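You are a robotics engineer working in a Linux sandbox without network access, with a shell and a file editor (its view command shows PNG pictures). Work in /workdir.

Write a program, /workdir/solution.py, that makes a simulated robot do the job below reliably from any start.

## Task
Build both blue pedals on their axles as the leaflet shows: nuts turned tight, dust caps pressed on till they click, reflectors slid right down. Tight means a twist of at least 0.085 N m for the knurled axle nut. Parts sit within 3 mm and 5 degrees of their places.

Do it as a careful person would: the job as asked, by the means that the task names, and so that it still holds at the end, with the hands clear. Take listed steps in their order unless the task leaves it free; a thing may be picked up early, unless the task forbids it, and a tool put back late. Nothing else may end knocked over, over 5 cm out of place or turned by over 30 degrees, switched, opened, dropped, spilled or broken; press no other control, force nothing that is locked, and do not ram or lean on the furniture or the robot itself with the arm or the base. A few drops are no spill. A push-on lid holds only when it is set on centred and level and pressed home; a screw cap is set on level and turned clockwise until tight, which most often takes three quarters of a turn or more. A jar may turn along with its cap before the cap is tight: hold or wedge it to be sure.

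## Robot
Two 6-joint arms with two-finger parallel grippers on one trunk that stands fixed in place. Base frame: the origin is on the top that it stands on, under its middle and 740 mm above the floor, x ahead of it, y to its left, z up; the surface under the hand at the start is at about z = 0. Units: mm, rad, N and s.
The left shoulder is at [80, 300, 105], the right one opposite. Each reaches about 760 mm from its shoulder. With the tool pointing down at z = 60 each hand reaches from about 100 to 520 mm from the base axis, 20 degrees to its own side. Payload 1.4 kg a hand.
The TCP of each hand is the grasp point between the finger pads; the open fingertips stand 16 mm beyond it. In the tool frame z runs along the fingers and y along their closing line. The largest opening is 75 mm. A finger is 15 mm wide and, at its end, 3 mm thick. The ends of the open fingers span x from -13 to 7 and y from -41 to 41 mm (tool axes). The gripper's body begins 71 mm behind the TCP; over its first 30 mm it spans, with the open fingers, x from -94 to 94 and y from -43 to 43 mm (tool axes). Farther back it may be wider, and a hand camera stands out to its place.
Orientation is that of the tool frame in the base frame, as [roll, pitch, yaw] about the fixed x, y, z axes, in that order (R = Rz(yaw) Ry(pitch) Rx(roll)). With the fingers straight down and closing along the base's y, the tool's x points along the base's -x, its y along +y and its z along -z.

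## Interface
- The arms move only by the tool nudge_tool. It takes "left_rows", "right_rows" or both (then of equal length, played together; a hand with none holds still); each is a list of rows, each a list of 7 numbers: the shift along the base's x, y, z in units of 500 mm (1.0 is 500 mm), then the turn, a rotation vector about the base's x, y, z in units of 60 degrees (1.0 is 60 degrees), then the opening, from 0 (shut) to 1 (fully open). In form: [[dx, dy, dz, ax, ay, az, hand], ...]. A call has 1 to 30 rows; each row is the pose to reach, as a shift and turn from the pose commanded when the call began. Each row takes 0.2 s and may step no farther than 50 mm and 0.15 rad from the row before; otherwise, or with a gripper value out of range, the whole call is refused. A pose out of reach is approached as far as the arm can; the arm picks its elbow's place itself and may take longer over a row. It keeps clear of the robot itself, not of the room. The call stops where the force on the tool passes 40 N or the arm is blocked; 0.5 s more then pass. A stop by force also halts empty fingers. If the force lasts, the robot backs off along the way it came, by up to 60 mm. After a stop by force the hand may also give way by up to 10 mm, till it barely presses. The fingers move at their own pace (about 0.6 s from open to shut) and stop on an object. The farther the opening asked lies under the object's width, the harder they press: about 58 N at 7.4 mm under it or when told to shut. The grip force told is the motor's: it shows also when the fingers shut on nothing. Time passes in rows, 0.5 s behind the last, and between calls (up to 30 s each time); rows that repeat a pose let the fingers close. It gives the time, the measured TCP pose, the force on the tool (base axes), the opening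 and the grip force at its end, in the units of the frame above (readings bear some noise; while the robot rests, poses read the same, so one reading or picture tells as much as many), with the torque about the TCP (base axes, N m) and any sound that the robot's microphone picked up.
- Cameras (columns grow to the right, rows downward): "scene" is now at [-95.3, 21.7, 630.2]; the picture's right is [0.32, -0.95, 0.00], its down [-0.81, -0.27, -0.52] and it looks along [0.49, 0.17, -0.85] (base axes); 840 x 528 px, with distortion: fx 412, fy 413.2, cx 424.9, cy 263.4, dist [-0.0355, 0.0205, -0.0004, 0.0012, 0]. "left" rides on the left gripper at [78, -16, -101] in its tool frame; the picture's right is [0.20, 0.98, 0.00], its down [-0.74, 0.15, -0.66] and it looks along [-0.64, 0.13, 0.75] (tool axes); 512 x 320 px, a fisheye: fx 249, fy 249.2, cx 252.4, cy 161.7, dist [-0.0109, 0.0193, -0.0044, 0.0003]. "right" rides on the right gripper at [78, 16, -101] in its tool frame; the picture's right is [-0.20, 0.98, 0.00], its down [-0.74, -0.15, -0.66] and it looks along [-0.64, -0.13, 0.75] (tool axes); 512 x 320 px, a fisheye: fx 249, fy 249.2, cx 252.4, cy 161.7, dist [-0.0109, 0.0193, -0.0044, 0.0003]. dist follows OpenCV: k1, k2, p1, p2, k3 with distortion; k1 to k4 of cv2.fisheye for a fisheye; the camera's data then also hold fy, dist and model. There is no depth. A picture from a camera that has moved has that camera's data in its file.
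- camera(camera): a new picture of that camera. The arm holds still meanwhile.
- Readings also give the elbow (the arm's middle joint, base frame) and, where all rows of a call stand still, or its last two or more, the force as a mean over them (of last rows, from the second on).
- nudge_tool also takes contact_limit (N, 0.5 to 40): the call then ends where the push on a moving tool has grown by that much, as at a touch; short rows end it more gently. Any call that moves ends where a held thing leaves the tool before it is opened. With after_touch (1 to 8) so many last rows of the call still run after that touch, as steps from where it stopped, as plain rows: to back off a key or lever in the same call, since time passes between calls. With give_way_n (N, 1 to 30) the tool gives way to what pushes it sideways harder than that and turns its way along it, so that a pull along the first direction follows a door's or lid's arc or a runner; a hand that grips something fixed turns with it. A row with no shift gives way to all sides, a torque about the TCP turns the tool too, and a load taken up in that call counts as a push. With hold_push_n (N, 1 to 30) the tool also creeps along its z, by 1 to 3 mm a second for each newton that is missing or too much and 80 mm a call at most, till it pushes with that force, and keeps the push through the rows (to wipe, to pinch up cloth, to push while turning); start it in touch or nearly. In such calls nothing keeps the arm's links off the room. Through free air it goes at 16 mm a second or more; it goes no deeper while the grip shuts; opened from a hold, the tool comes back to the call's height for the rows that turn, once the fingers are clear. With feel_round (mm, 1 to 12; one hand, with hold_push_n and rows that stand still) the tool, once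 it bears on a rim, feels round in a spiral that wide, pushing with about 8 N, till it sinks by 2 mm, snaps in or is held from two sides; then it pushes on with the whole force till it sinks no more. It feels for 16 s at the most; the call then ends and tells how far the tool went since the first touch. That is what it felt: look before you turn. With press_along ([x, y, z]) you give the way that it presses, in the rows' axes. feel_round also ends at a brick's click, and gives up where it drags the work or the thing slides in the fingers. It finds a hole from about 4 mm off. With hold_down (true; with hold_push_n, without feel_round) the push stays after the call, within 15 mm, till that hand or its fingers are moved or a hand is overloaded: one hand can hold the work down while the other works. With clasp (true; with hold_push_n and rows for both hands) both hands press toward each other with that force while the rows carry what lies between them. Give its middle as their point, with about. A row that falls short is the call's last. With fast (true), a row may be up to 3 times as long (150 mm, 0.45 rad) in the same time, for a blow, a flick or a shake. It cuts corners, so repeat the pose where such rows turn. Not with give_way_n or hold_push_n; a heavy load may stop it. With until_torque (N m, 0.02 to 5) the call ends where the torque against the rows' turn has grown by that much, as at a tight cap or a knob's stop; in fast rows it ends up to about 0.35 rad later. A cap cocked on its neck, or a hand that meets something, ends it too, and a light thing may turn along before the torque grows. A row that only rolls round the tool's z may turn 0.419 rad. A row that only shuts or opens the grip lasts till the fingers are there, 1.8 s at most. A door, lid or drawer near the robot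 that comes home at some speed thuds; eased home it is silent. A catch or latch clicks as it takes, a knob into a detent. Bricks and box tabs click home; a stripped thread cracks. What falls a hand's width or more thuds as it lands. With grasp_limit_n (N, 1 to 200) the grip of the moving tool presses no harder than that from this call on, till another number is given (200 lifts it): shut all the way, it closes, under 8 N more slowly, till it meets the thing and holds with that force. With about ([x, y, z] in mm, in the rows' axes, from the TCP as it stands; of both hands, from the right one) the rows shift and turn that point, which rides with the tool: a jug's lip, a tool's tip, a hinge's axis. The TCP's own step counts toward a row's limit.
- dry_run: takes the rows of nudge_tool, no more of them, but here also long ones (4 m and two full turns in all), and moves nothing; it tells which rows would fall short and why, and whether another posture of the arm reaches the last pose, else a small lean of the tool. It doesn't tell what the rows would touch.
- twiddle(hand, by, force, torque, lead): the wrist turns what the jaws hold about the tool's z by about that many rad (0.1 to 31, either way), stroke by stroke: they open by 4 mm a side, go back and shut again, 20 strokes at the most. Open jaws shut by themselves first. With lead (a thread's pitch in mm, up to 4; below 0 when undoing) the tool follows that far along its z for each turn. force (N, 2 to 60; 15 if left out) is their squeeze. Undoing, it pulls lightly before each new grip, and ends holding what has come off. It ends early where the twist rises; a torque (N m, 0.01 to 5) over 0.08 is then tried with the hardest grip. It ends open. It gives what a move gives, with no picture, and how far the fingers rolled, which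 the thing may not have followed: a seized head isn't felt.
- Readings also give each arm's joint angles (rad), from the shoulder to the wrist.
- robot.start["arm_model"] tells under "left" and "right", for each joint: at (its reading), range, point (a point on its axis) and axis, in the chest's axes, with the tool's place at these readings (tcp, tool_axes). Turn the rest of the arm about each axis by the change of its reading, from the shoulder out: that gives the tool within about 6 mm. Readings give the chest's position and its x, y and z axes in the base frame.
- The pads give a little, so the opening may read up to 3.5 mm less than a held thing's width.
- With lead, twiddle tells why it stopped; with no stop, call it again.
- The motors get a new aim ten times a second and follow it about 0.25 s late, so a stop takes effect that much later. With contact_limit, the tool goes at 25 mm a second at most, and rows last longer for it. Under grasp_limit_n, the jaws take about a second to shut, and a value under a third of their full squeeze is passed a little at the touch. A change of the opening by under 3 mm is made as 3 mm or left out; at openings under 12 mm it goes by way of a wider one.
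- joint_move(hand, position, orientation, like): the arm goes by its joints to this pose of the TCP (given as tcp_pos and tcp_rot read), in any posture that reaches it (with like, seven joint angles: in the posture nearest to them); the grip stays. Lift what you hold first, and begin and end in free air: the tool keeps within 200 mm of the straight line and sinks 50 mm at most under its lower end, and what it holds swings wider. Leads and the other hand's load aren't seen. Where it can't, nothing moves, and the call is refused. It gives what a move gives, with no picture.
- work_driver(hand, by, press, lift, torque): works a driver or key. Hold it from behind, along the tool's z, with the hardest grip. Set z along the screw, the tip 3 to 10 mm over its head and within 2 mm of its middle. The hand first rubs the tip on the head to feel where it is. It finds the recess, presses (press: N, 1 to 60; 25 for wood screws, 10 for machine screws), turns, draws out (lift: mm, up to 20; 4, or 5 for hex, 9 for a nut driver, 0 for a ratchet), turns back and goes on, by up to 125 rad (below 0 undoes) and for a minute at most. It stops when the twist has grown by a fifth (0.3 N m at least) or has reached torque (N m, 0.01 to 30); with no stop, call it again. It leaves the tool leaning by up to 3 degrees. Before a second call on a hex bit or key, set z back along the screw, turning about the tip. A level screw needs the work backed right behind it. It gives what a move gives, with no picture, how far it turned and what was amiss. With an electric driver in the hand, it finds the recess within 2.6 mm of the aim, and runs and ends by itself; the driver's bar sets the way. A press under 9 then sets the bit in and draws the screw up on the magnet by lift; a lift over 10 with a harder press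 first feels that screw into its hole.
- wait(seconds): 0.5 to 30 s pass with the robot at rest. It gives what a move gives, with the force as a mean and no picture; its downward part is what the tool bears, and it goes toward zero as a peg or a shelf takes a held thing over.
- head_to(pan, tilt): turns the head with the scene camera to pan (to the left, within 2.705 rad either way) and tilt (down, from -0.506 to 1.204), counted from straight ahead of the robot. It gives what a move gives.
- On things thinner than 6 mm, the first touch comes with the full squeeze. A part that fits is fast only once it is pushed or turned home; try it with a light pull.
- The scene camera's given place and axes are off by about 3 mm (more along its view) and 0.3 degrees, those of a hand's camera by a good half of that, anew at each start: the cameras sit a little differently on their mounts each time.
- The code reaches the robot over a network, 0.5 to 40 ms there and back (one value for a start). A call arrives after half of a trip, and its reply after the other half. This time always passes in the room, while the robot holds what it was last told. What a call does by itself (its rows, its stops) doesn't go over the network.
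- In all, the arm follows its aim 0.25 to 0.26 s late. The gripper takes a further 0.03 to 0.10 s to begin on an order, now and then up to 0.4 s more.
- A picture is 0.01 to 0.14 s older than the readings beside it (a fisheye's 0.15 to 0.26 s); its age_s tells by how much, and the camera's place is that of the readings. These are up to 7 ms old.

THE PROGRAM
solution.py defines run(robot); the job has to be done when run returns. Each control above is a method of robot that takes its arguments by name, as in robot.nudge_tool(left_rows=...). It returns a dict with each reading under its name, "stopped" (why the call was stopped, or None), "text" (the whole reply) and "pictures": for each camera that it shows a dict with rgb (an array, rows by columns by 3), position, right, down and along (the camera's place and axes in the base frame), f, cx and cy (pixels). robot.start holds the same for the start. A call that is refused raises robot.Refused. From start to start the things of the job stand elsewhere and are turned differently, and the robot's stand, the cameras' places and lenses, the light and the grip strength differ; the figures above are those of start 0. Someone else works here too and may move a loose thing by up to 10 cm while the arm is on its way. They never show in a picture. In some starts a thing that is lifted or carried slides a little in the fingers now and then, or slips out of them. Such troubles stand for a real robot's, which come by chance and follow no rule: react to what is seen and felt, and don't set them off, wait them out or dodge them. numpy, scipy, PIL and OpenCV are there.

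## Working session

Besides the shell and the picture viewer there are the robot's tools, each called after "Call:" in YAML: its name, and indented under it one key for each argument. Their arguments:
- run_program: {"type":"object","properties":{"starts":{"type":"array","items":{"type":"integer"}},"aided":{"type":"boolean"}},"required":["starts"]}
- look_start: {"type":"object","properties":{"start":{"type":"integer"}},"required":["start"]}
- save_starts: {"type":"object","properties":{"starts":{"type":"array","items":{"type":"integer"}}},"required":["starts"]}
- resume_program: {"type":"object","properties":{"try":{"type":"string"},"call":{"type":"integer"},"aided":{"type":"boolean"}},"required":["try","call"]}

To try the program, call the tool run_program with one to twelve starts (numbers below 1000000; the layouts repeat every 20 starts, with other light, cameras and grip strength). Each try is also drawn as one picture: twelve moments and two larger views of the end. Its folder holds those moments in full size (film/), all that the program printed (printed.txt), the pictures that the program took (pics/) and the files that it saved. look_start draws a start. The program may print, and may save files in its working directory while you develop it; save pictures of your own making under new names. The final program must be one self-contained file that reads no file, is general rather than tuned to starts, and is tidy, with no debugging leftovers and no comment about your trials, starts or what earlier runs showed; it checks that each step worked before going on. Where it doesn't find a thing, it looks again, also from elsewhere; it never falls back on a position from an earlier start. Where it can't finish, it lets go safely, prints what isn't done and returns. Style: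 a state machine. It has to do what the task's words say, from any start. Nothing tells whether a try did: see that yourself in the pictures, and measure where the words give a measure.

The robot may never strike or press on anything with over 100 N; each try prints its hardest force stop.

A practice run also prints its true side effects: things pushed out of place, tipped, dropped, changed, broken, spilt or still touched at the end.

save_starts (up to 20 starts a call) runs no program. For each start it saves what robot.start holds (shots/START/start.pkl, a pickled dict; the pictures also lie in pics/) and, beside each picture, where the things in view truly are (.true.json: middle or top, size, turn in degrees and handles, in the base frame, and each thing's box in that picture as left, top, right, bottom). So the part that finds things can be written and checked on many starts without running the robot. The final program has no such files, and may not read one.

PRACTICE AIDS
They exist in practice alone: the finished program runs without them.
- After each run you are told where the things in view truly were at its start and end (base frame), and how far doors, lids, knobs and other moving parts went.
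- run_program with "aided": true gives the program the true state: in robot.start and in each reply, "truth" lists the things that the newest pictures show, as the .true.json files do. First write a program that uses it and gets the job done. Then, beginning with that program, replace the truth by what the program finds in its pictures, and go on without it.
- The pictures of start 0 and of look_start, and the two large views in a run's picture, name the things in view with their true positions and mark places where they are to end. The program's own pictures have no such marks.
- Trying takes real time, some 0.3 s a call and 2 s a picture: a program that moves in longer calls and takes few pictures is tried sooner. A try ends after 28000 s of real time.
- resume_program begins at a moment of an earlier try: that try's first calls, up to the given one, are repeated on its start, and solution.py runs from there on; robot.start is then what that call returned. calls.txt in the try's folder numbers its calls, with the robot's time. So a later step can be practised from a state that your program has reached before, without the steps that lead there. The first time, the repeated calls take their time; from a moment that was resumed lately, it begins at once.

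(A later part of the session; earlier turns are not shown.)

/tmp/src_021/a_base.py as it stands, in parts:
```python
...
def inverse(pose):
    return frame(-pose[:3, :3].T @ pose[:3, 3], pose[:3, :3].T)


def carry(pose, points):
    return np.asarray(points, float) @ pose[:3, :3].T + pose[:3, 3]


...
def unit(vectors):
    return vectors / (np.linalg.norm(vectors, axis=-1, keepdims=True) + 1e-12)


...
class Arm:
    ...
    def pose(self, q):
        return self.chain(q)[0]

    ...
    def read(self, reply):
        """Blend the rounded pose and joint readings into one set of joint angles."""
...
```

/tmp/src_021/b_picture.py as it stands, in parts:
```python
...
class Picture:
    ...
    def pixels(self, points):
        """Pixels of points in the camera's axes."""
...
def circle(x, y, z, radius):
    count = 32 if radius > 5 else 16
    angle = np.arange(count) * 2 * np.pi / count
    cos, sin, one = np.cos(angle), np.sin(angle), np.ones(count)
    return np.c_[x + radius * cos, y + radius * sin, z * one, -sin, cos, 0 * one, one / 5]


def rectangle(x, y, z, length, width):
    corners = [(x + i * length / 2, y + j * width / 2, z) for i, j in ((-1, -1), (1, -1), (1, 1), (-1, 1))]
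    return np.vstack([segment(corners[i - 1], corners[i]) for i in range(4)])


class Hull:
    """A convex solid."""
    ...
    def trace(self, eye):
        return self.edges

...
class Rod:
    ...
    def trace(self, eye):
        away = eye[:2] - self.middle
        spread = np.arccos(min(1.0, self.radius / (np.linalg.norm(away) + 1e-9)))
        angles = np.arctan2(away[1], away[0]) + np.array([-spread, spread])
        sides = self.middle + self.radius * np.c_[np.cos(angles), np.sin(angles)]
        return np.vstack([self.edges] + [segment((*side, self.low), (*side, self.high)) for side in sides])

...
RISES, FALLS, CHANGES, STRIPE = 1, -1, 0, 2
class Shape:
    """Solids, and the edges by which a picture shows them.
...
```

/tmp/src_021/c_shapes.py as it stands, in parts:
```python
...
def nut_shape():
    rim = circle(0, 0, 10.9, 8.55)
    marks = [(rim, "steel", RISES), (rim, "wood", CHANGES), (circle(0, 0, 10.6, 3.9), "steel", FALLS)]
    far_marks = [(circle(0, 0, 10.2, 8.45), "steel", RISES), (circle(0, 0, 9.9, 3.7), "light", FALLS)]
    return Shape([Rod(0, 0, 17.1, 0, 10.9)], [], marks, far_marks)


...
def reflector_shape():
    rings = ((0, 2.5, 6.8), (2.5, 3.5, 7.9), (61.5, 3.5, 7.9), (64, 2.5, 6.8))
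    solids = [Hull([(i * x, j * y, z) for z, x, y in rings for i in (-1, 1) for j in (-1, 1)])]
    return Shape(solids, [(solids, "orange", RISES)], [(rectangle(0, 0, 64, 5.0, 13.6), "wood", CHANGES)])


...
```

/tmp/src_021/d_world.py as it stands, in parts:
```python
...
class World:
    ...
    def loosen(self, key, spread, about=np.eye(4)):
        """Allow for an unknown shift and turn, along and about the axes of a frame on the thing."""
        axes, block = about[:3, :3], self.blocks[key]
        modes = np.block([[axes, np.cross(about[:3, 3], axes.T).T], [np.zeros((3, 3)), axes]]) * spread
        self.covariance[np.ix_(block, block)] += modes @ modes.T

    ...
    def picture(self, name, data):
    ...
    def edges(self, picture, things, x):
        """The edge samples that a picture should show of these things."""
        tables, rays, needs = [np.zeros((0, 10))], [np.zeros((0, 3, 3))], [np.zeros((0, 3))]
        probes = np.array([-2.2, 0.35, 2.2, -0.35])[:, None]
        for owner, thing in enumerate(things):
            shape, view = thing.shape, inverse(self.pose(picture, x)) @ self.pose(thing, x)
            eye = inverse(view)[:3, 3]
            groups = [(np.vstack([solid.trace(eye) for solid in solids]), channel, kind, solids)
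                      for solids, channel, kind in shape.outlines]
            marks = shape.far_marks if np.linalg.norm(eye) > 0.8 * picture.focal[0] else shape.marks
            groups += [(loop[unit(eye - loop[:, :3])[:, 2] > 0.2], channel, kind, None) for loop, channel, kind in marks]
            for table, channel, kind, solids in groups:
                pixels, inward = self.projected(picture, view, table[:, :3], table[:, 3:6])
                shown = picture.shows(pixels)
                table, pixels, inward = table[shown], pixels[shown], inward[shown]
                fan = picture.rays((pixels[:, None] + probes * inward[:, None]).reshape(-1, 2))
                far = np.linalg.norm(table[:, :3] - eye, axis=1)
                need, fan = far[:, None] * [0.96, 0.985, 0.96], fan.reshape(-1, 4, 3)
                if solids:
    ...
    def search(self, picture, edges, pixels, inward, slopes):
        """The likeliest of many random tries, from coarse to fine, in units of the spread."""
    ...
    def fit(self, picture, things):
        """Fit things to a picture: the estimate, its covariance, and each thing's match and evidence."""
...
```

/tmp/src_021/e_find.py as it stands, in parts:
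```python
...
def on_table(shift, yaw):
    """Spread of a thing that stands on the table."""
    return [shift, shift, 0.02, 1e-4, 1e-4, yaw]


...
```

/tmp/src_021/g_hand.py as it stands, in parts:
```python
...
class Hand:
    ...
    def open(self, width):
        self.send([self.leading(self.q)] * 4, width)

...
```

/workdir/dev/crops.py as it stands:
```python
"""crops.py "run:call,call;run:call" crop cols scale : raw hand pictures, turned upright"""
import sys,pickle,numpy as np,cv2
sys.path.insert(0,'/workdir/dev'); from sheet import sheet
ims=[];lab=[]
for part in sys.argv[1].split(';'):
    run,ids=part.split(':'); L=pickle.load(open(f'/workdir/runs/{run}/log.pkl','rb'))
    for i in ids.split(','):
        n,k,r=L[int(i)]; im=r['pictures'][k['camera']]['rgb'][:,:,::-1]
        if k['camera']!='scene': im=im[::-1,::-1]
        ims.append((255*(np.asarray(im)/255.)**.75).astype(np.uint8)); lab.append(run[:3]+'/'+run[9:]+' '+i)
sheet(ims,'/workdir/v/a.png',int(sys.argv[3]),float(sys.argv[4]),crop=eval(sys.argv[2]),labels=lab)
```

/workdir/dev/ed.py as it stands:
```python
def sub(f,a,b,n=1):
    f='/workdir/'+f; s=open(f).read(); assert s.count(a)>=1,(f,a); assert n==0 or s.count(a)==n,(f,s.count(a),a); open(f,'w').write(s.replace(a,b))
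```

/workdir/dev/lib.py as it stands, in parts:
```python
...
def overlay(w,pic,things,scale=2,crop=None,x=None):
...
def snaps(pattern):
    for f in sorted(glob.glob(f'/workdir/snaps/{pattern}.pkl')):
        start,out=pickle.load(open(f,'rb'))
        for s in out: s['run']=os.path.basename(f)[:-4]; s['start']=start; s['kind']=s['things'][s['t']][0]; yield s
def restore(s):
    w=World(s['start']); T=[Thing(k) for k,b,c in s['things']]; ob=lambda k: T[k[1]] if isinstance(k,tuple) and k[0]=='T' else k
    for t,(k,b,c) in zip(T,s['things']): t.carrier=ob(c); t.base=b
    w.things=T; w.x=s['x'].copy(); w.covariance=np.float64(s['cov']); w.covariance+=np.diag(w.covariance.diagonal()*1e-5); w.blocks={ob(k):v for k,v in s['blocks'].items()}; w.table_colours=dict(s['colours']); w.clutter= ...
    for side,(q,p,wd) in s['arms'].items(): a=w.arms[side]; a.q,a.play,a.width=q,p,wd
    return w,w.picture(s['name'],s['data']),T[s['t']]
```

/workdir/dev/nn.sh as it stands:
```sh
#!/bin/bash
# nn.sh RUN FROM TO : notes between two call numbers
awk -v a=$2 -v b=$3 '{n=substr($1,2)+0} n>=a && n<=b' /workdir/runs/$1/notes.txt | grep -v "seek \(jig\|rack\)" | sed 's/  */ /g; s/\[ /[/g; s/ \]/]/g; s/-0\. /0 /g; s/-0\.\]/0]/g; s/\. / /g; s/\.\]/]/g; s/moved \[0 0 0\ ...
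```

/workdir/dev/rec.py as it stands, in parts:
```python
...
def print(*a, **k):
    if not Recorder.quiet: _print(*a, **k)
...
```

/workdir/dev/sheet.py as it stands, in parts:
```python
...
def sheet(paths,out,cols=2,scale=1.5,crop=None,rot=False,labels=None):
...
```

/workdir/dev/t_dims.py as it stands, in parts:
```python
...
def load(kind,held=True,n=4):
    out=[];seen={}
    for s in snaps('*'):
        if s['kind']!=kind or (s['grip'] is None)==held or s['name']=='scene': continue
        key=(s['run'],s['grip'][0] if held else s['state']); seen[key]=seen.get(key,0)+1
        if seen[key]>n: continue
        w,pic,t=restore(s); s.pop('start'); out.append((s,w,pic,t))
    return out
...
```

```bash
cd /workdir && cat > dev/k2.py <<'EOF'
import pickle,glob,sys,re,numpy as np
for run in sorted(glob.glob('/workdir/runs/%s_*'%sys.argv[1])):
    L=pickle.load(open(run+'/log.pkl','rb')); N=open(run+'/notes.txt').read().split('\n')
    st=[(int(l.split()[0][1:]),l.split()[2],l) for l in N if ' == ' in l]
    for (a,n,l),(b,_,_) in zip(st,st[1:]):
        if n!='tighten': continue
        side='left' if ' left ' in l else 'right'; y=float(re.search(r'\[ *(\S+) +(\S+)',l).group(2)); out=[]; prev=None
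        for i in range(a+1,b+1):
            name,k,r=L[i]
            t=[u for u in r.get('truth') or [] if 'nut' in u['name'] and u['centre'][2]>100 and abs(u['centre'][1]-y)<20]
            if name=='nudge_tool' and t:
                yaw=t[0]['yaw']
                if r[side+'_gripper_force']>5 and 'grasp_limit_n' not in k:
                    out.append('%.2f/%d/%d'%(r[side+'_ft_torque'][2],((prev-yaw+20)%360-20) if prev is not None else 0,r[side+'_gripper_force']))
                prev=yaw
        print(run[-3:],len(out),' '.join(out[:2]),'...',' '.join(out[-7:]),t[0]['foot_top_z'] if t else '')
EOF
python3 dev/k2.py 021
```

```text
112 20 0.06/121/21 0.08/120/21 ... 0.10/121/20 0.09/120/37 0.10/120/33 0.13/120/33 0.10/50/38 0.18/45/33 0.39/16/41 [120.0, 131.0]
112 24 0.08/119/20 0.11/119/22 ... 0.09/50/33 0.07/49/36 0.16/26/38 0.21/0/40 0.18/0/40 0.23/0/40 0.20/0/39 [120.0, 131.0]
113 21 0.05/120/21 0.10/119/21 ... 0.09/120/34 0.09/120/37 0.07/120/34 0.08/50/38 0.09/49/34 0.23/21/33 0.22/0/38 [120.0, 131.0]
113 21 0.09/120/21 0.08/121/20 ... 0.09/120/38 0.11/119/34 0.07/120/34 0.08/50/37 0.13/45/36 0.29/19/33 0.36/0/39 [120.0, 131.0]
114 23 0.06/119/22 0.06/118/21 ... 0.09/50/39 0.06/50/38 0.05/50/35 0.09/50/39 0.16/39/32 0.20/13/41 0.19/0/45 [120.0, 131.0]
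114 25 0.10/118/20 0.09/117/22 ... 0.12/50/36 0.10/50/38 0.21/44/33 0.15/12/41 0.16/0/45 0.21/0/45 0.18/0/44 [120.0, 131.0]
115 19 0.07/118/20 0.05/119/26 ... 0.06/120/21 0.06/120/26 0.07/120/35 0.07/120/32 0.07/120/32 0.20/119/37 0.16/8/37 [120.0, 131.0]
115 21 0.09/119/20 0.12/118/21 ... 0.10/119/32 0.10/119/32 0.10/120/36 0.09/49/38 0.10/49/38 0.26/38/40 0.30/0/39 [120.0, 131.0]
116 19 0.08/119/20 0.09/119/21 ... 0.09/120/21 0.08/120/21 0.10/121/34 0.08/120/35 0.05/120/34 0.22/118/37 0.19/6/39 [120.0, 131.0]
116 23 0.07/115/20 0.08/116/21 ... 0.09/114/35 0.14/116/34 0.10/49/39 0.25/43/34 0.15/8/33 0.19/0/43 0.20/0/43 [120.0, 131.0]
117 21 0.08/122/21 0.05/121/21 ... 0.05/120/35 0.08/120/36 0.11/120/37 0.07/49/38 0.12/46/33 0.34/17/41 0.35/0/39 [120.0, 131.0]
117 24 0.10/118/22 0.10/119/21 ... 0.25/118/34 0.13/9/38 0.11/1/41 0.18/-1/41 0.13/-1/42 0.19/0/53 0.19/0/57 [120.0, 131.0]
118 20 0.07/120/21 0.10/120/20 ... 0.09/119/20 0.09/120/35 0.06/120/35 0.06/120/35 0.06/50/38 0.17/48/38 0.25/18/35 [120.0, 131.0]
118 21 0.06/115/20 0.10/113/22 ... 0.10/114/21 0.10/116/34 0.09/115/38 0.09/114/39 0.07/49/38 0.23/49/35 0.30/0/33 [120.0, 131.0]
119 44 0.10/119/20 0.08/119/21 ... 0.18/0/54 0.19/0/55 0.18/0/55 0.22/0/55 0.17/0/54 0.21/0/55 0.23/0/55 [120.0, 131.0]
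119 20 0.07/120/20 0.07/120/21 ... 0.08/120/21 0.07/120/36 0.10/119/32 0.10/120/33 0.10/49/33 0.19/44/32 0.30/19/40 [120.0, 131.0]
122 25 0.10/118/26 0.09/118/21 ... 0.09/49/37 0.16/30/40 0.18/0/41 0.17/0/41 0.17/0/41 0.21/0/53 0.20/0/54 [120.0, 131.0]
122 23 0.08/117/25 0.08/119/21 ... 0.09/119/32 0.20/119/33 0.13/10/37 0.16/0/40 0.12/0/40 0.16/0/41 0.16/0/39 [120.0, 131.0]
123 22 0.12/119/21 0.07/120/21 ... 0.13/120/35 0.09/50/35 0.11/48/34 0.11/51/36 0.12/49/40 0.23/43/35 0.28/1/39 [120.0, 131.0]
123 21 0.07/119/21 0.09/120/21 ... 0.11/120/35 0.08/119/34 0.08/119/35 0.09/51/40 0.15/49/39 0.19/22/36 0.18/0/41 [120.0, 131.0]
126 22 0.05/121/20 0.06/120/21 ... 0.11/121/36 0.09/49/38 0.12/47/38 0.08/50/34 0.13/50/39 0.26/39/34 0.27/0/39 [120.0, 131.0]
126 21 0.04/119/21 0.07/120/22 ... 0.05/120/21 0.08/120/34 0.08/120/37 0.07/50/38 0.11/49/34 0.22/22/42 0.22/0/39 [120.0, 131.0]
131 22 0.08/118/20 0.04/119/20 ... 0.10/120/34 0.06/50/35 0.10/48/36 0.08/49/34 0.10/51/40 0.28/41/39 0.19/6/38 [120.0, 131.0]
131 29 0.11/119/22 0.09/119/22 ... 0.15/0/43 0.10/0/43 0.15/0/43 0.18/0/44 0.15/0/55 0.19/0/59 0.20/0/60 [120.0, 131.0]
```

```bash
cd /workdir && export OMP_NUM_THREADS=1 OPENBLAS_NUM_THREADS=1 && cat src/b_picture.py | sed -n 1,75p; cat dev/t_all.py; python3 - <<'EOF'
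import re,glob,collections,numpy as np
D=collections.defaultdict(list)
for f in sorted(glob.glob('/workdir/runs/021_*/notes.txt')):
    st=''
    for l in open(f):
        p=l.split()
        if p[1]=='==': st=p[2]
        if p[1]=='seek' and p[2] not in('jig','rack'):
            v=[float(x) for x in p[4].split('/')]; D[p[2],st].append((max(v),f[-13:-10],p[0]))
for k,v in sorted(D.items()):
    a=np.array([x[0] for x in v]); print(k,len(a),np.percentile(a,[0,5,25,50]).round(2),[x[1:] for x in sorted(v)[:3]])
EOF
```

```text
# ---------------------------------------------------------------- pictures

class Picture:
    """One camera picture: its lens, and colour channels scaled by the colour of the table."""

    TABLE = np.array([150.0, 120.0, 90.0])
    CHANNELS = {"light": (0.35, 0.45, 0.2), "dark": (-0.2, -0.25, -0.12), "wood": (1.0, 0.0, -0.5),
                "blue": (-0.6, 0.0, 0.6), "steel": (-0.66, 0.0, 1.1), "orange": (0.9, -1.2, 0.0),
                "red": (0.5, -1.0, 0.5), "green": (-0.5, 1.0, -0.5)}

    def __init__(self, name, data):
        self.name = name
        self.rgb = np.asarray(data["rgb"], np.float32)
        self.size = np.array(self.rgb.shape[1::-1])
        self.focal = np.array([data["f"], data.get("fy", data["f"])], float)
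        self.centre = np.array([data["cx"], data["cy"]], float)
        self.dist = np.r_[np.array(data.get("dist", []), float), np.zeros(5)]
        self.fisheye = data.get("model") == "fisheye"
        axes = np.array([data["right"], data["down"], data["along"]], float).T
        self.told = frame(data["position"], Rotation.from_matrix(axes).as_matrix())
        self.planes = {}

    def distort(self, flat):
        k, (x, y), r2 = self.dist, flat.T, (flat ** 2).sum(1)
        if self.fisheye:
            return flat * (1 + r2 * (k[0] + r2 * (k[1] + r2 * (k[2] + r2 * k[3]))))[:, None]
        skew = np.c_[2 * k[2] * x * y + k[3] * (r2 + 2 * x * x), k[2] * (r2 + 2 * y * y) + 2 * k[3] * x * y]
        return flat * (1 + r2 * (k[0] + r2 * (k[1] + r2 * k[4])))[:, None] + skew

    def pixels(self, points):
        """Pixels of points in the camera's axes."""
        if self.fisheye:
            radius = np.hypot(points[:, 0], points[:, 1]) + 1e-9
            flat = points[:, :2] * (np.minimum(np.arctan2(radius, points[:, 2]), 1.5) / radius)[:, None]
        else:
            flat = np.clip(points[:, :2] / np.maximum(points[:, 2:], 1e-3), -2, 2)
        return self.distort(flat) * self.focal + self.centre

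    def rays(self, pixels):
        """Unit rays, in the camera's axes, through pixels."""
        seen = (np.asarray(pixels, float) - self.centre) / self.focal
        flat = seen.copy()
        for _ in range(4):
            flat += seen - self.distort(flat)
        if self.fisheye:
            angle = np.linalg.norm(flat, axis=1)
            return np.c_[flat * np.sinc(angle / np.pi)[:, None], np.cos(angle)]
        return unit(np.c_[flat, np.ones(len(flat))])

    def shows(self, pixels, margin=5):
        inside = ((pixels > margin) & (pixels < self.size - 1 - margin)).all(1)
        if self.fisheye:
            inside &= np.linalg.norm((pixels - self.centre) / self.focal, axis=1) < 1.0
        return inside

    def balance(self, table_colour):
        self.rgb = self.rgb * (self.TABLE / np.maximum(table_colour, 10)).astype(np.float32)

    def plane(self, channel, blur=0.0):
        if (channel, blur) not in self.planes:
            plane = self.rgb @ np.float32(self.CHANNELS[channel])
            self.planes[channel, blur] = cv2.GaussianBlur(plane, (0, 0), blur) if blur else plane
        return self.planes[channel, blur]


def sampled(image, pixels):
    """Values of an image at a two-dimensional array of pixels."""
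    return cv2.remap(image, pixels.astype(np.float32), None, cv2.INTER_LINEAR, borderMode=cv2.BORDER_REPLICATE)


# ---------------------------------------------------------------- shapes

SPACING = 2.0
exec(open('/workdir/dev/lib.py').read())
R={};cnt={}
for s in snaps(sys.argv[1]):
    if s['kind'] not in sys.argv[2].split(','): continue
    w,pic,t=restore(s); p=carry(w.pose(t),(0,0,t.shape.height/2))
    ok=any(NAMES.get(u['name'])==t.kind and np.linalg.norm(u['centre']-p)<7 for u in s['truth'])
    g='held' if isinstance(t.carrier,str) else 'seat' if s['state'] in('check','tighten') else 'loose'
    key=(s['run'],g,s['state'],s['t']); cnt[key]=cnt.get(key,0)+1
    if not ok or cnt[key]>1: continue
    if g!='held': w.loosen(t,[1,1,1.5*(g=='seat'),0,0,.02])
    _,_,m,e=w.fit(pic,[t]); R.setdefault((t.kind,g),[]).append((m[0],s['run'][9:],s['call']))
    if g=='loose':
        t.base=inverse(w.pose(t.carrier))@shifted(w.pose(t),turn(UP*s['call'])@(t.shape.reach*.6+20,0,0)); w.loosen(t,on_table(3,.1)); _,_,m,e=w.fit(pic,[t]); R.setdefault((t.kind,'neg'),[]).append((m[0]*(e[0]>2),s['run'][9:],s['call']))
for k,v in sorted(R.items()):
    v.sort(reverse=k[1]=='neg'); print(k,len(v),'med %.2f'%np.median([x[0] for x in v]),' '.join('%.2f(%s:%d)'%x for x in v[:4]))
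('body', 'align') 62 [0.62 0.64 0.7  0.74] [('118', '#379'), ('118', '#392'), ('123', '#348')]
('body', 'approach') 48 [0.72 0.72 0.75 0.77] [('113', '#393'), ('115', '#173'), ('119', '#334')]
('body', 'bring') 24 [0.64 0.64 0.7  0.73] [('115', '#184'), ('123', '#339'), ('126', '#188')]
('body', 'check') 24 [0.64 0.72 0.74 0.78] [('123', '#368'), ('112', '#279'), ('115', '#220')]
('body', 'grasp') 24 [0.67 0.68 0.73 0.76] [('119', '#339'), ('131', '#286'), ('126', '#186')]
('body', 'press_home') 24 [0.66 0.68 0.7  0.72] [('118', '#410'), ('113', '#341'), ('116', '#429')]
('cap', 'align') 41 [0.62 0.63 0.68 0.7 ] [('115', '#774'), ('113', '#1000'), ('122', '#906')]
('cap', 'approach') 50 [0.01 0.61 0.9  0.93] [('117', '#784'), ('123', '#1026'), ('114', '#1128')]
('cap', 'bring') 24 [0.62 0.65 0.68 0.69] [('131', '#1157'), ('122', '#972'), ('113', '#1026')]
('cap', 'check') 24 [0.48 0.48 0.54 0.58] [('114', '#1159'), ('116', '#949'), ('115', '#796')]
('cap', 'grasp') 24 [0.56 0.61 0.74 0.78] [('114', '#1141'), ('117', '#800'), ('118', '#843')]
('cap', 'survey') 12 [0.02 0.04 0.81 0.86] [('117', '#790'), ('123', '#1032'), ('119', '#330')]
('green', 'align') 45 [0.7  0.71 0.75 0.82] [('123', '#506'), ('112', '#503'), ('123', '#501')]
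('green', 'approach') 50 [0.77 0.77 0.83 0.86] [('112', '#491'), ('113', '#635'), ('116', '#483')]
('green', 'bring') 24 [0.72 0.75 0.77 0.82] [('113', '#642'), ('122', '#467'), ('112', '#498')]
('green', 'check') 24 [0.76 0.77 0.79 0.81] [('114', '#568'), ('115', '#311'), ('123', '#529')]
('green', 'grasp') 24 [0.71 0.73 0.78 0.82] [('131', '#702'), ('114', '#634'), ('126', '#323')]
('nut', 'align') 53 [0.47 0.54 0.57 0.64] [('116', '#569'), ('122', '#574'), ('123', '#843')]
('nut', 'approach') 54 [0.42 0.7  0.81 0.85] [('131', '#923'), ('123', '#804'), ('116', '#553')]
('nut', 'bring') 24 [0.56 0.57 0.63 0.68] [('116', '#563'), ('115', '#371'), ('118', '#520')]
('nut', 'check') 24 [0.74 0.8  0.83 0.87] [('114', '#968'), ('116', '#587'), ('123', '#852')]
('nut', 'grasp') 24 [0.53 0.56 0.64 0.71] [('123', '#809'), ('119', '#575'), ('116', '#561')]
('nut', 'press_home') 24 [0.54 0.55 0.62 0.68] [('113', '#676'), ('118', '#546'), ('131', '#785')]
('nut', 'survey') 8 [0.87 0.88 0.9  0.9 ] [('131', '#630'), ('119', '#330'), ('131', '#630')]
('nut', 'tighten') 248 [0.49 0.56 0.63 0.67] [('126', '#475'), ('114', '#1048'), ('114', '#1057')]
('red', 'align') 36 [0.61 0.64 0.69 0.74] [('115', '#68'), ('115', '#72'), ('115', '#76')]
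('red', 'approach') 48 [0.7  0.78 0.82 0.86] [('131', '#254'), ('131', '#250'), ('117', '#23')]
('red', 'bring') 24 [0.63 0.66 0.7  0.74] [('115', '#56'), ('117', '#34'), ('114', '#291')]
('red', 'check') 24 [0.77 0.78 0.81 0.85] [('118', '#57'), ('114', '#302'), ('131', '#276')]
('red', 'grasp') 24 [0.71 0.71 0.75 0.78] [('118', '#32'), ('118', '#70'), ('126', '#69')]
('reflector', 'align') 102 [0.42 0.48 0.55 0.6 ] [('118', '#933'), ('117', '#992'), ('117', '#1005')]
('reflector', 'approach') 100 [0.41 0.47 0.64 0.7 ] [('113', '#1113'), ('114', '#1317'), ('115', '#928')]
('reflector', 'bring') 52 [0.52 0.55 0.6  0.66] [('116', '#962'), ('118', '#928'), ('119', '#1031')]
('reflector', 'check') 60 [0.5  0.57 0.64 0.69] [('117', '#959'), ('131', '#1417'), ('112', '#1068')]
('reflector', 'grasp') 48 [0.49 0.51 0.6  0.64] [('126', '#1108'), ('113', '#1325'), ('118', '#926')]
```

```bash
cd /workdir && export OMP_NUM_THREADS=1 OPENBLAS_NUM_THREADS=1 && cat > dev/k3.py <<'EOF'
exec(open('/workdir/dev/lib.py').read())
ims=[];lab=[]
for part in sys.argv[1].split(';'):
    run,ids=part.split(':'); ids=[int(i) for i in ids.split(',')]; done=set()
    for s in snaps(run):
        if s['call'] in ids and s['call'] not in done:
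            done.add(s['call']); w,pic,t=restore(s)
            if not isinstance(t.carrier,str): w.loosen(t,on_table(1,.03))
            x,_,m,e=w.fit(pic,[t]); c=pic.pixels(carry(inverse(w.pose(pic))@w.pose(t,x),[(0,0,t.shape.height/2)]))[0]
            ims.append(overlay(w,pic,[t],4,(c[0]-35,c[1]-55,c[0]+35,c[1]+55),x)[::-1,::-1]); lab.append('%s %d %.2f'%(run[9:],s['call'],m[0]))
sheet(ims,'/workdir/v/a.png',5,1,labels=lab)
EOF
python3 dev/k3.py "021_start113:1113,1325;021_start114:1317;021_start115:928;021_start118:933,928;021_start117:992,959;021_start126:1108;021_start116:962"; dev/nn.sh 021_start131 918 935
```

```text
#918 == approach nut right cost 2.7 lean 18 15 -45 from [265.5 -175.2 0]
#919 short [-4.6 0.7 7.2 -8.3 5.4 -26.2] [0 0 1 -1 0 0]
#920 seek nut seen 0.55/0.82 at [264.7 -175.1 0] moved [-0.8 0.1 0] [0 0 0] true-est [-4.7 -0.9 0.5] z [0.0, 11.0] tilt 0 est 0.0
#923 seek nut UNSEEN 0.39/0.42 at [264.6 -175.1 0] true-est [-4.6 -0.9 0.5] z [0.0, 11.0] tilt 0 est 0.0
#923 XX Trouble('the nut is not where it was')
#923 == recover 
#923 open None grip 0.1 31.6
#925 == survey 
#929 seek cap seen 0.94/0.94 at [333.5 -270.5 0] true-est [-6.5 -1.5 0.5] z [0.0, 21.0] tilt 0 est 0.0
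#929 seek cap seen 0.84/0.85 at [258.5 166.5 0] true-est [-4.5 -1.5 0.5] z [0.0, 21.0] tilt 0 est 0.0
#929 seek nut seen 0.79/0.90 at [265.8 -175 0] moved [1.1 0.1 0] [0 0 0] true-est [-5.8 -1 0.5] z [0.0, 11.0] tilt 0 est 0.0
```

View /workdir/v/a.png

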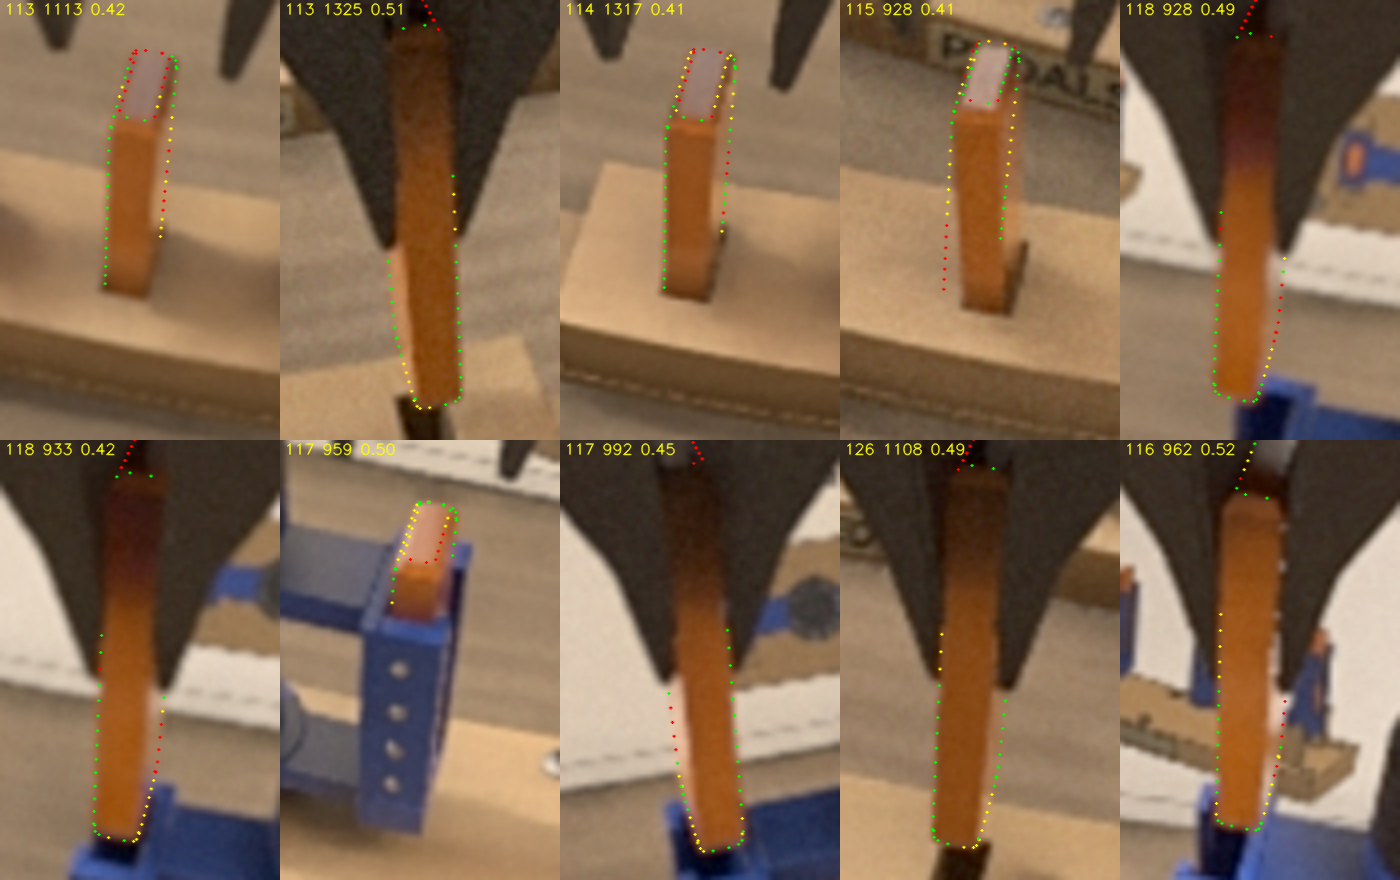

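```bash
cd /workdir && sed -n 72,200p src/b_picture.py; cat dev/ed.py; python3 dev/crops.py "021_start131:920,923" "(120,40,400,280)" 2 2
```

```text
# ---------------------------------------------------------------- shapes

SPACING = 2.0


def segment(first, last):
    """Points, directions and statistical weights along a straight edge."""
    first, last = np.array(first, float), np.array(last, float)
    length = np.linalg.norm(last - first)
    count = int(np.clip(length / SPACING + 0.3, 2, 14 + length / 8))
    share = (np.arange(count)[:, None] + 0.5) / count
    weight = min(0.5 + length / 15, 3.0) / count
    return np.c_[first + (last - first) * share, np.tile(unit(last - first), (count, 1)), np.full(count, weight)]


def circle(x, y, z, radius):
    count = 32 if radius > 5 else 16
    angle = np.arange(count) * 2 * np.pi / count
    cos, sin, one = np.cos(angle), np.sin(angle), np.ones(count)
    return np.c_[x + radius * cos, y + radius * sin, z * one, -sin, cos, 0 * one, one / 5]


def rectangle(x, y, z, length, width):
    corners = [(x + i * length / 2, y + j * width / 2, z) for i, j in ((-1, -1), (1, -1), (1, 1), (-1, 1))]
    return np.vstack([segment(corners[i - 1], corners[i]) for i in range(4)])


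class Hull:
    """A convex solid."""

    def __init__(self, corners):
        self.corners = np.array(corners, float)
        hull = ConvexHull(self.corners)
        self.planes = np.unique(hull.equations.round(6), axis=0)
        creases = {tuple(sorted(np.delete(facet, k)))
                   for facet, beside, plane in zip(hull.simplices, hull.neighbors, hull.equations)
                   for k in range(3) if plane[:3] @ hull.equations[beside[k], :3] < 0.9999}
        self.edges = np.vstack([segment(*self.corners[list(pair)]) for pair in sorted(creases)])

    def trace(self, eye):
        return self.edges

    def hit(self, eye, rays):
        """How far each ray goes till it enters the solid."""
        slope = rays @ self.planes[:, :3].T
        reach = -(self.planes[:, :3] @ eye + self.planes[:, 3]) / np.where(slope == 0, 1e-12, slope)
        enter = np.where(slope < 0, reach, 0).max(1)
        return np.where(enter < np.where(slope >= 0, reach, np.inf).min(1), enter, np.inf)

    def distance(self, points):
        return (points @ self.planes[:, :3].T + self.planes[:, 3]).max(1)


class Box(Hull):
    def __init__(self, x, y, length, width, low, high):
        super().__init__([(x + i * length / 2, y + j * width / 2, z)
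                          for i in (-1, 1) for j in (-1, 1) for z in (low, high)])
        self.middle = np.array([x, y, (low + high) / 2])
        self.half = np.array([length, width, high - low]) / 2

    def distance(self, points):
        beyond = np.abs(points - self.middle) - self.half
        return np.linalg.norm(np.maximum(beyond, 0), axis=1) + np.minimum(beyond.max(1), 0)


class Rod:
    """An upright cylinder."""

    def __init__(self, x, y, diameter, low, high):
        self.middle, self.radius, self.low, self.high = np.array([x, y], float), diameter / 2, low, high
        self.edges = np.vstack([circle(x, y, z, self.radius) for z in (low, high)])
        self.corners = self.edges[:, :3]

    def trace(self, eye):
        away = eye[:2] - self.middle
        spread = np.arccos(min(1.0, self.radius / (np.linalg.norm(away) + 1e-9)))
        angles = np.arctan2(away[1], away[0]) + np.array([-spread, spread])
        sides = self.middle + self.radius * np.c_[np.cos(angles), np.sin(angles)]
        return np.vstack([self.edges] + [segment((*side, self.low), (*side, self.high)) for side in sides])

    def hit(self, eye, rays):
        away = eye[:2] - self.middle
        square = (rays[:, :2] ** 2).sum(1) + 1e-12
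        nearest = -(rays[:, :2] @ away) / square
        chord = nearest ** 2 - (away @ away - self.radius ** 2) / square
        half = np.sqrt(np.maximum(chord, 0))
        ends = (np.array([[self.low], [self.high]]) - eye[2]) / np.where(rays[:, 2] == 0, 1e-12, rays[:, 2])
        enter = np.maximum(np.maximum(nearest - half, ends.min(0)), 0)
        return np.where((chord > 0) & (enter < np.minimum(nearest + half, ends.max(0))), enter, np.inf)

    def distance(self, points):
        beyond = np.c_[np.linalg.norm(points[:, :2] - self.middle, axis=1) - self.radius,
                       np.abs(points[:, 2] - (self.low + self.high) / 2) - (self.high - self.low) / 2]
        return np.linalg.norm(np.maximum(beyond, 0), axis=1) + np.minimum(beyond.max(1), 0)


RISES, FALLS, CHANGES, STRIPE = 1, -1, 0, 2


class Shape:
    """Solids, and the edges by which a picture shows them.

    An outline is (solids, channel, kind); a mark is (loop on a level face, channel, kind).
    The kind tells what the channel does on the way in across the edge.
    From afar, a small thing may show other marks.
    """

    def __init__(self, solids, outlines=(), marks=(), far_marks=None):
        self.solids, self.outlines, self.marks, self.far_marks = solids, outlines, marks, far_marks or marks
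        self.corners = np.vstack([solid.corners for solid in solids])
        self.middle = (self.corners.min(0) + self.corners.max(0)) / 2
        self.reach = np.linalg.norm(self.corners - self.middle, axis=1).max()
        self.height = self.corners[:, 2].max()

    def hit(self, eye, rays, solids=None):
        depth = np.full(len(rays), np.inf)
        near = np.linalg.norm(np.cross(rays, self.middle - eye), axis=1) < self.reach
        if near.any():
            depth[near] = np.min([solid.hit(eye, rays[near]) for solid in solids or self.solids], axis=0)
        return depth

    def distance(self, points):
        return np.min([solid.distance(points) for solid in self.solids], axis=0)
def sub(f,a,b,n=1):
    f='/workdir/'+f; s=open(f).read(); assert s.count(a)>=1,(f,a); assert n==0 or s.count(a)==n,(f,s.count(a),a); open(f,'w').write(s.replace(a,b))
```

View /workdir/v/a.png

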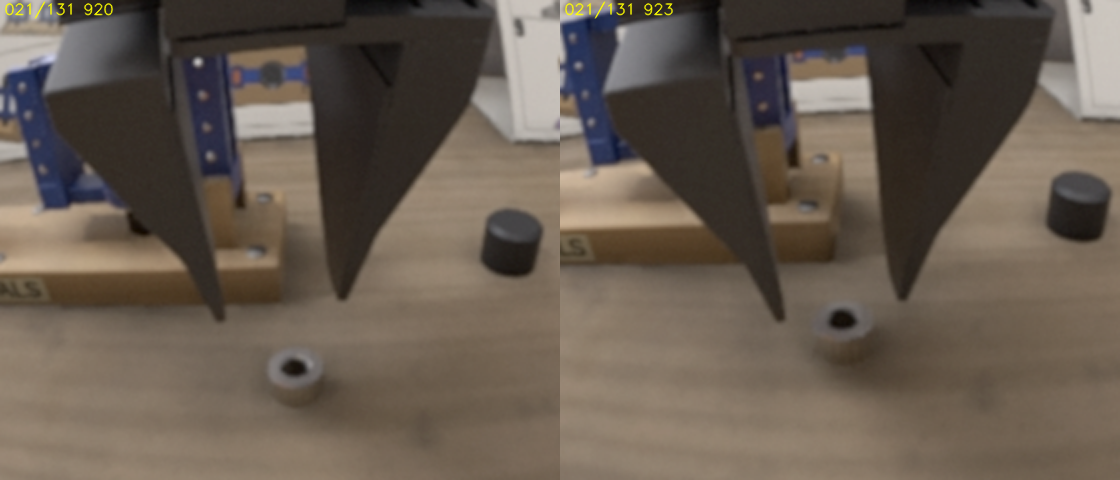

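```bash
cd /workdir && export OMP_NUM_THREADS=1 OPENBLAS_NUM_THREADS=1 && (timeout 280 python3 dev/t_all.py '021*' nut,reflector > /tmp/a0.txt &); sleep 3; python3 - <<'EOF'
exec(open('/workdir/dev/ed.py').read())
sub('src/b_picture.py','''    From afar, a small thing may show other marks.
    """

    def __init__(self, solids, outlines=(), marks=(), far_marks=None):
        self.solids, self.outlines, self.marks, self.far_marks = solids, outlines, marks, far_marks or marks
''','''    From afar, a small thing may show other marks; edge on, a glossy plate shows other outlines.
    """

    def __init__(self, solids, outlines=(), marks=(), far_marks=None, edge_on=None):
        self.solids, self.outlines, self.marks = solids, outlines, marks
        self.far_marks, self.edge_on = far_marks or marks, edge_on or outlines
''')
sub('src/d_world.py','''            groups = [(np.vstack([solid.trace(eye) for solid in solids]), channel, kind, solids)
                      for solids, channel, kind in shape.outlines]
            marks = shape.far_marks if np.linalg.norm(eye) > 0.8 * picture.focal[0] else shape.marks
''','''            outlines = shape.edge_on if abs(unit(eye - shape.middle)[0]) < 0.25 else shape.outlines
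            marks = shape.far_marks if np.linalg.norm(eye) > 0.8 * picture.focal[0] else shape.marks
            groups = [(np.vstack([solid.trace(eye) for solid in solids]), channel, kind, solids)
                      for solids, channel, kind in outlines]
''')
sub('src/c_shapes.py','''    return Shape(solids, [(solids, "orange", RISES)], [(rectangle(0, 0, 64, 5.0, 13.6), "wood", CHANGES)])
''','''    narrow_faces = [Hull([(i * x, j * (y - inset), z) for z, x, y in rings for i in (-1, 1) for inset in (0, 0.3)])
                    for j in (-1, 1)]
    return Shape(solids, [(solids, "orange", RISES)], [(rectangle(0, 0, 64, 5.0, 13.6), "wood", CHANGES)],
                 edge_on=[([face], "orange", RISES) for face in narrow_faces])
''')
sub('src/c_shapes.py','''    rim = circle(0, 0, 10.9, 8.55)
    marks = [(rim, "steel", RISES), (rim, "wood", CHANGES), (circle(0, 0, 10.6, 3.9), "steel", FALLS)]
''','''    rim, bore = circle(0, 0, 10.9, 8.55), circle(0, 0, 10.6, 3.9)
    marks = [(rim, "steel", RISES), (rim, "wood", CHANGES), (bore, "steel", FALLS), (bore, "light", FALLS)]
''')
EOF
timeout 280 python3 dev/t_all.py '021*' nut,reflector > /tmp/a1.txt; sleep 5; cat /tmp/a0.txt; echo; cat /tmp/a1.txt
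```

```text
('nut', 'held') 95 med 0.65 0.43(117:444) 0.46(117:624) 0.47(116:569) 0.50(131:785)
('nut', 'loose') 24 med 0.87 0.70(116:553) 0.77(119:568) 0.78(114:708) 0.80(119:553)
('nut', 'neg') 24 med 0.03 0.17(126:585) 0.08(112:674) 0.08(123:638) 0.07(117:586)
('nut', 'seat') 48 med 0.78 0.50(126:475) 0.54(126:615) 0.57(115:387) 0.57(118:551)
('reflector', 'held') 140 med 0.62 0.42(118:933) 0.45(126:1114) 0.47(117:983) 0.48(118:926)
('reflector', 'loose') 45 med 0.72 0.31(115:921) 0.53(115:894) 0.63(117:966) 0.67(118:864)
('reflector', 'neg') 45 med 0.15 0.72(115:894) 0.36(117:840) 0.34(113:1110) 0.34(122:1165)
('reflector', 'seat') 47 med 0.70 0.47(117:959) 0.56(122:1185) 0.58(126:1078) 0.59(131:1408)

('nut', 'held') 95 med 0.65 0.49(117:444) 0.50(116:569) 0.51(115:371) 0.52(123:652)
('nut', 'loose') 24 med 0.82 0.74(116:553) 0.74(112:544) 0.75(119:568) 0.75(114:876)
('nut', 'neg') 24 med 0.05 0.19(117:425) 0.17(116:691) 0.17(115:359) 0.16(126:585)
('nut', 'seat') 48 med 0.78 0.52(118:551) 0.54(113:681) 0.55(126:475) 0.59(116:589)
('reflector', 'held') 140 med 0.67 0.44(131:1286) 0.55(115:912) 0.55(131:1278) 0.55(118:933)
('reflector', 'loose') 45 med 0.63 0.27(115:921) 0.46(131:1269) 0.46(131:1388) 0.46(131:1322)
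('reflector', 'neg') 45 med 0.11 0.76(117:840) 0.69(115:894) 0.32(123:1116) 0.30(119:1022)
('reflector', 'seat') 47 med 0.51 0.41(117:862) 0.41(123:1352) 0.43(116:979) 0.43(131:1408)
```

```bash
cd /workdir && export OMP_NUM_THREADS=1 OPENBLAS_NUM_THREADS=1 && python3 dev/k3.py "021_start113:1113;021_start114:1317;021_start131:1269,1388,1408,1286;021_start117:862,959;021_start123:1352;021_start116:979"
```

```text
(no output)
```

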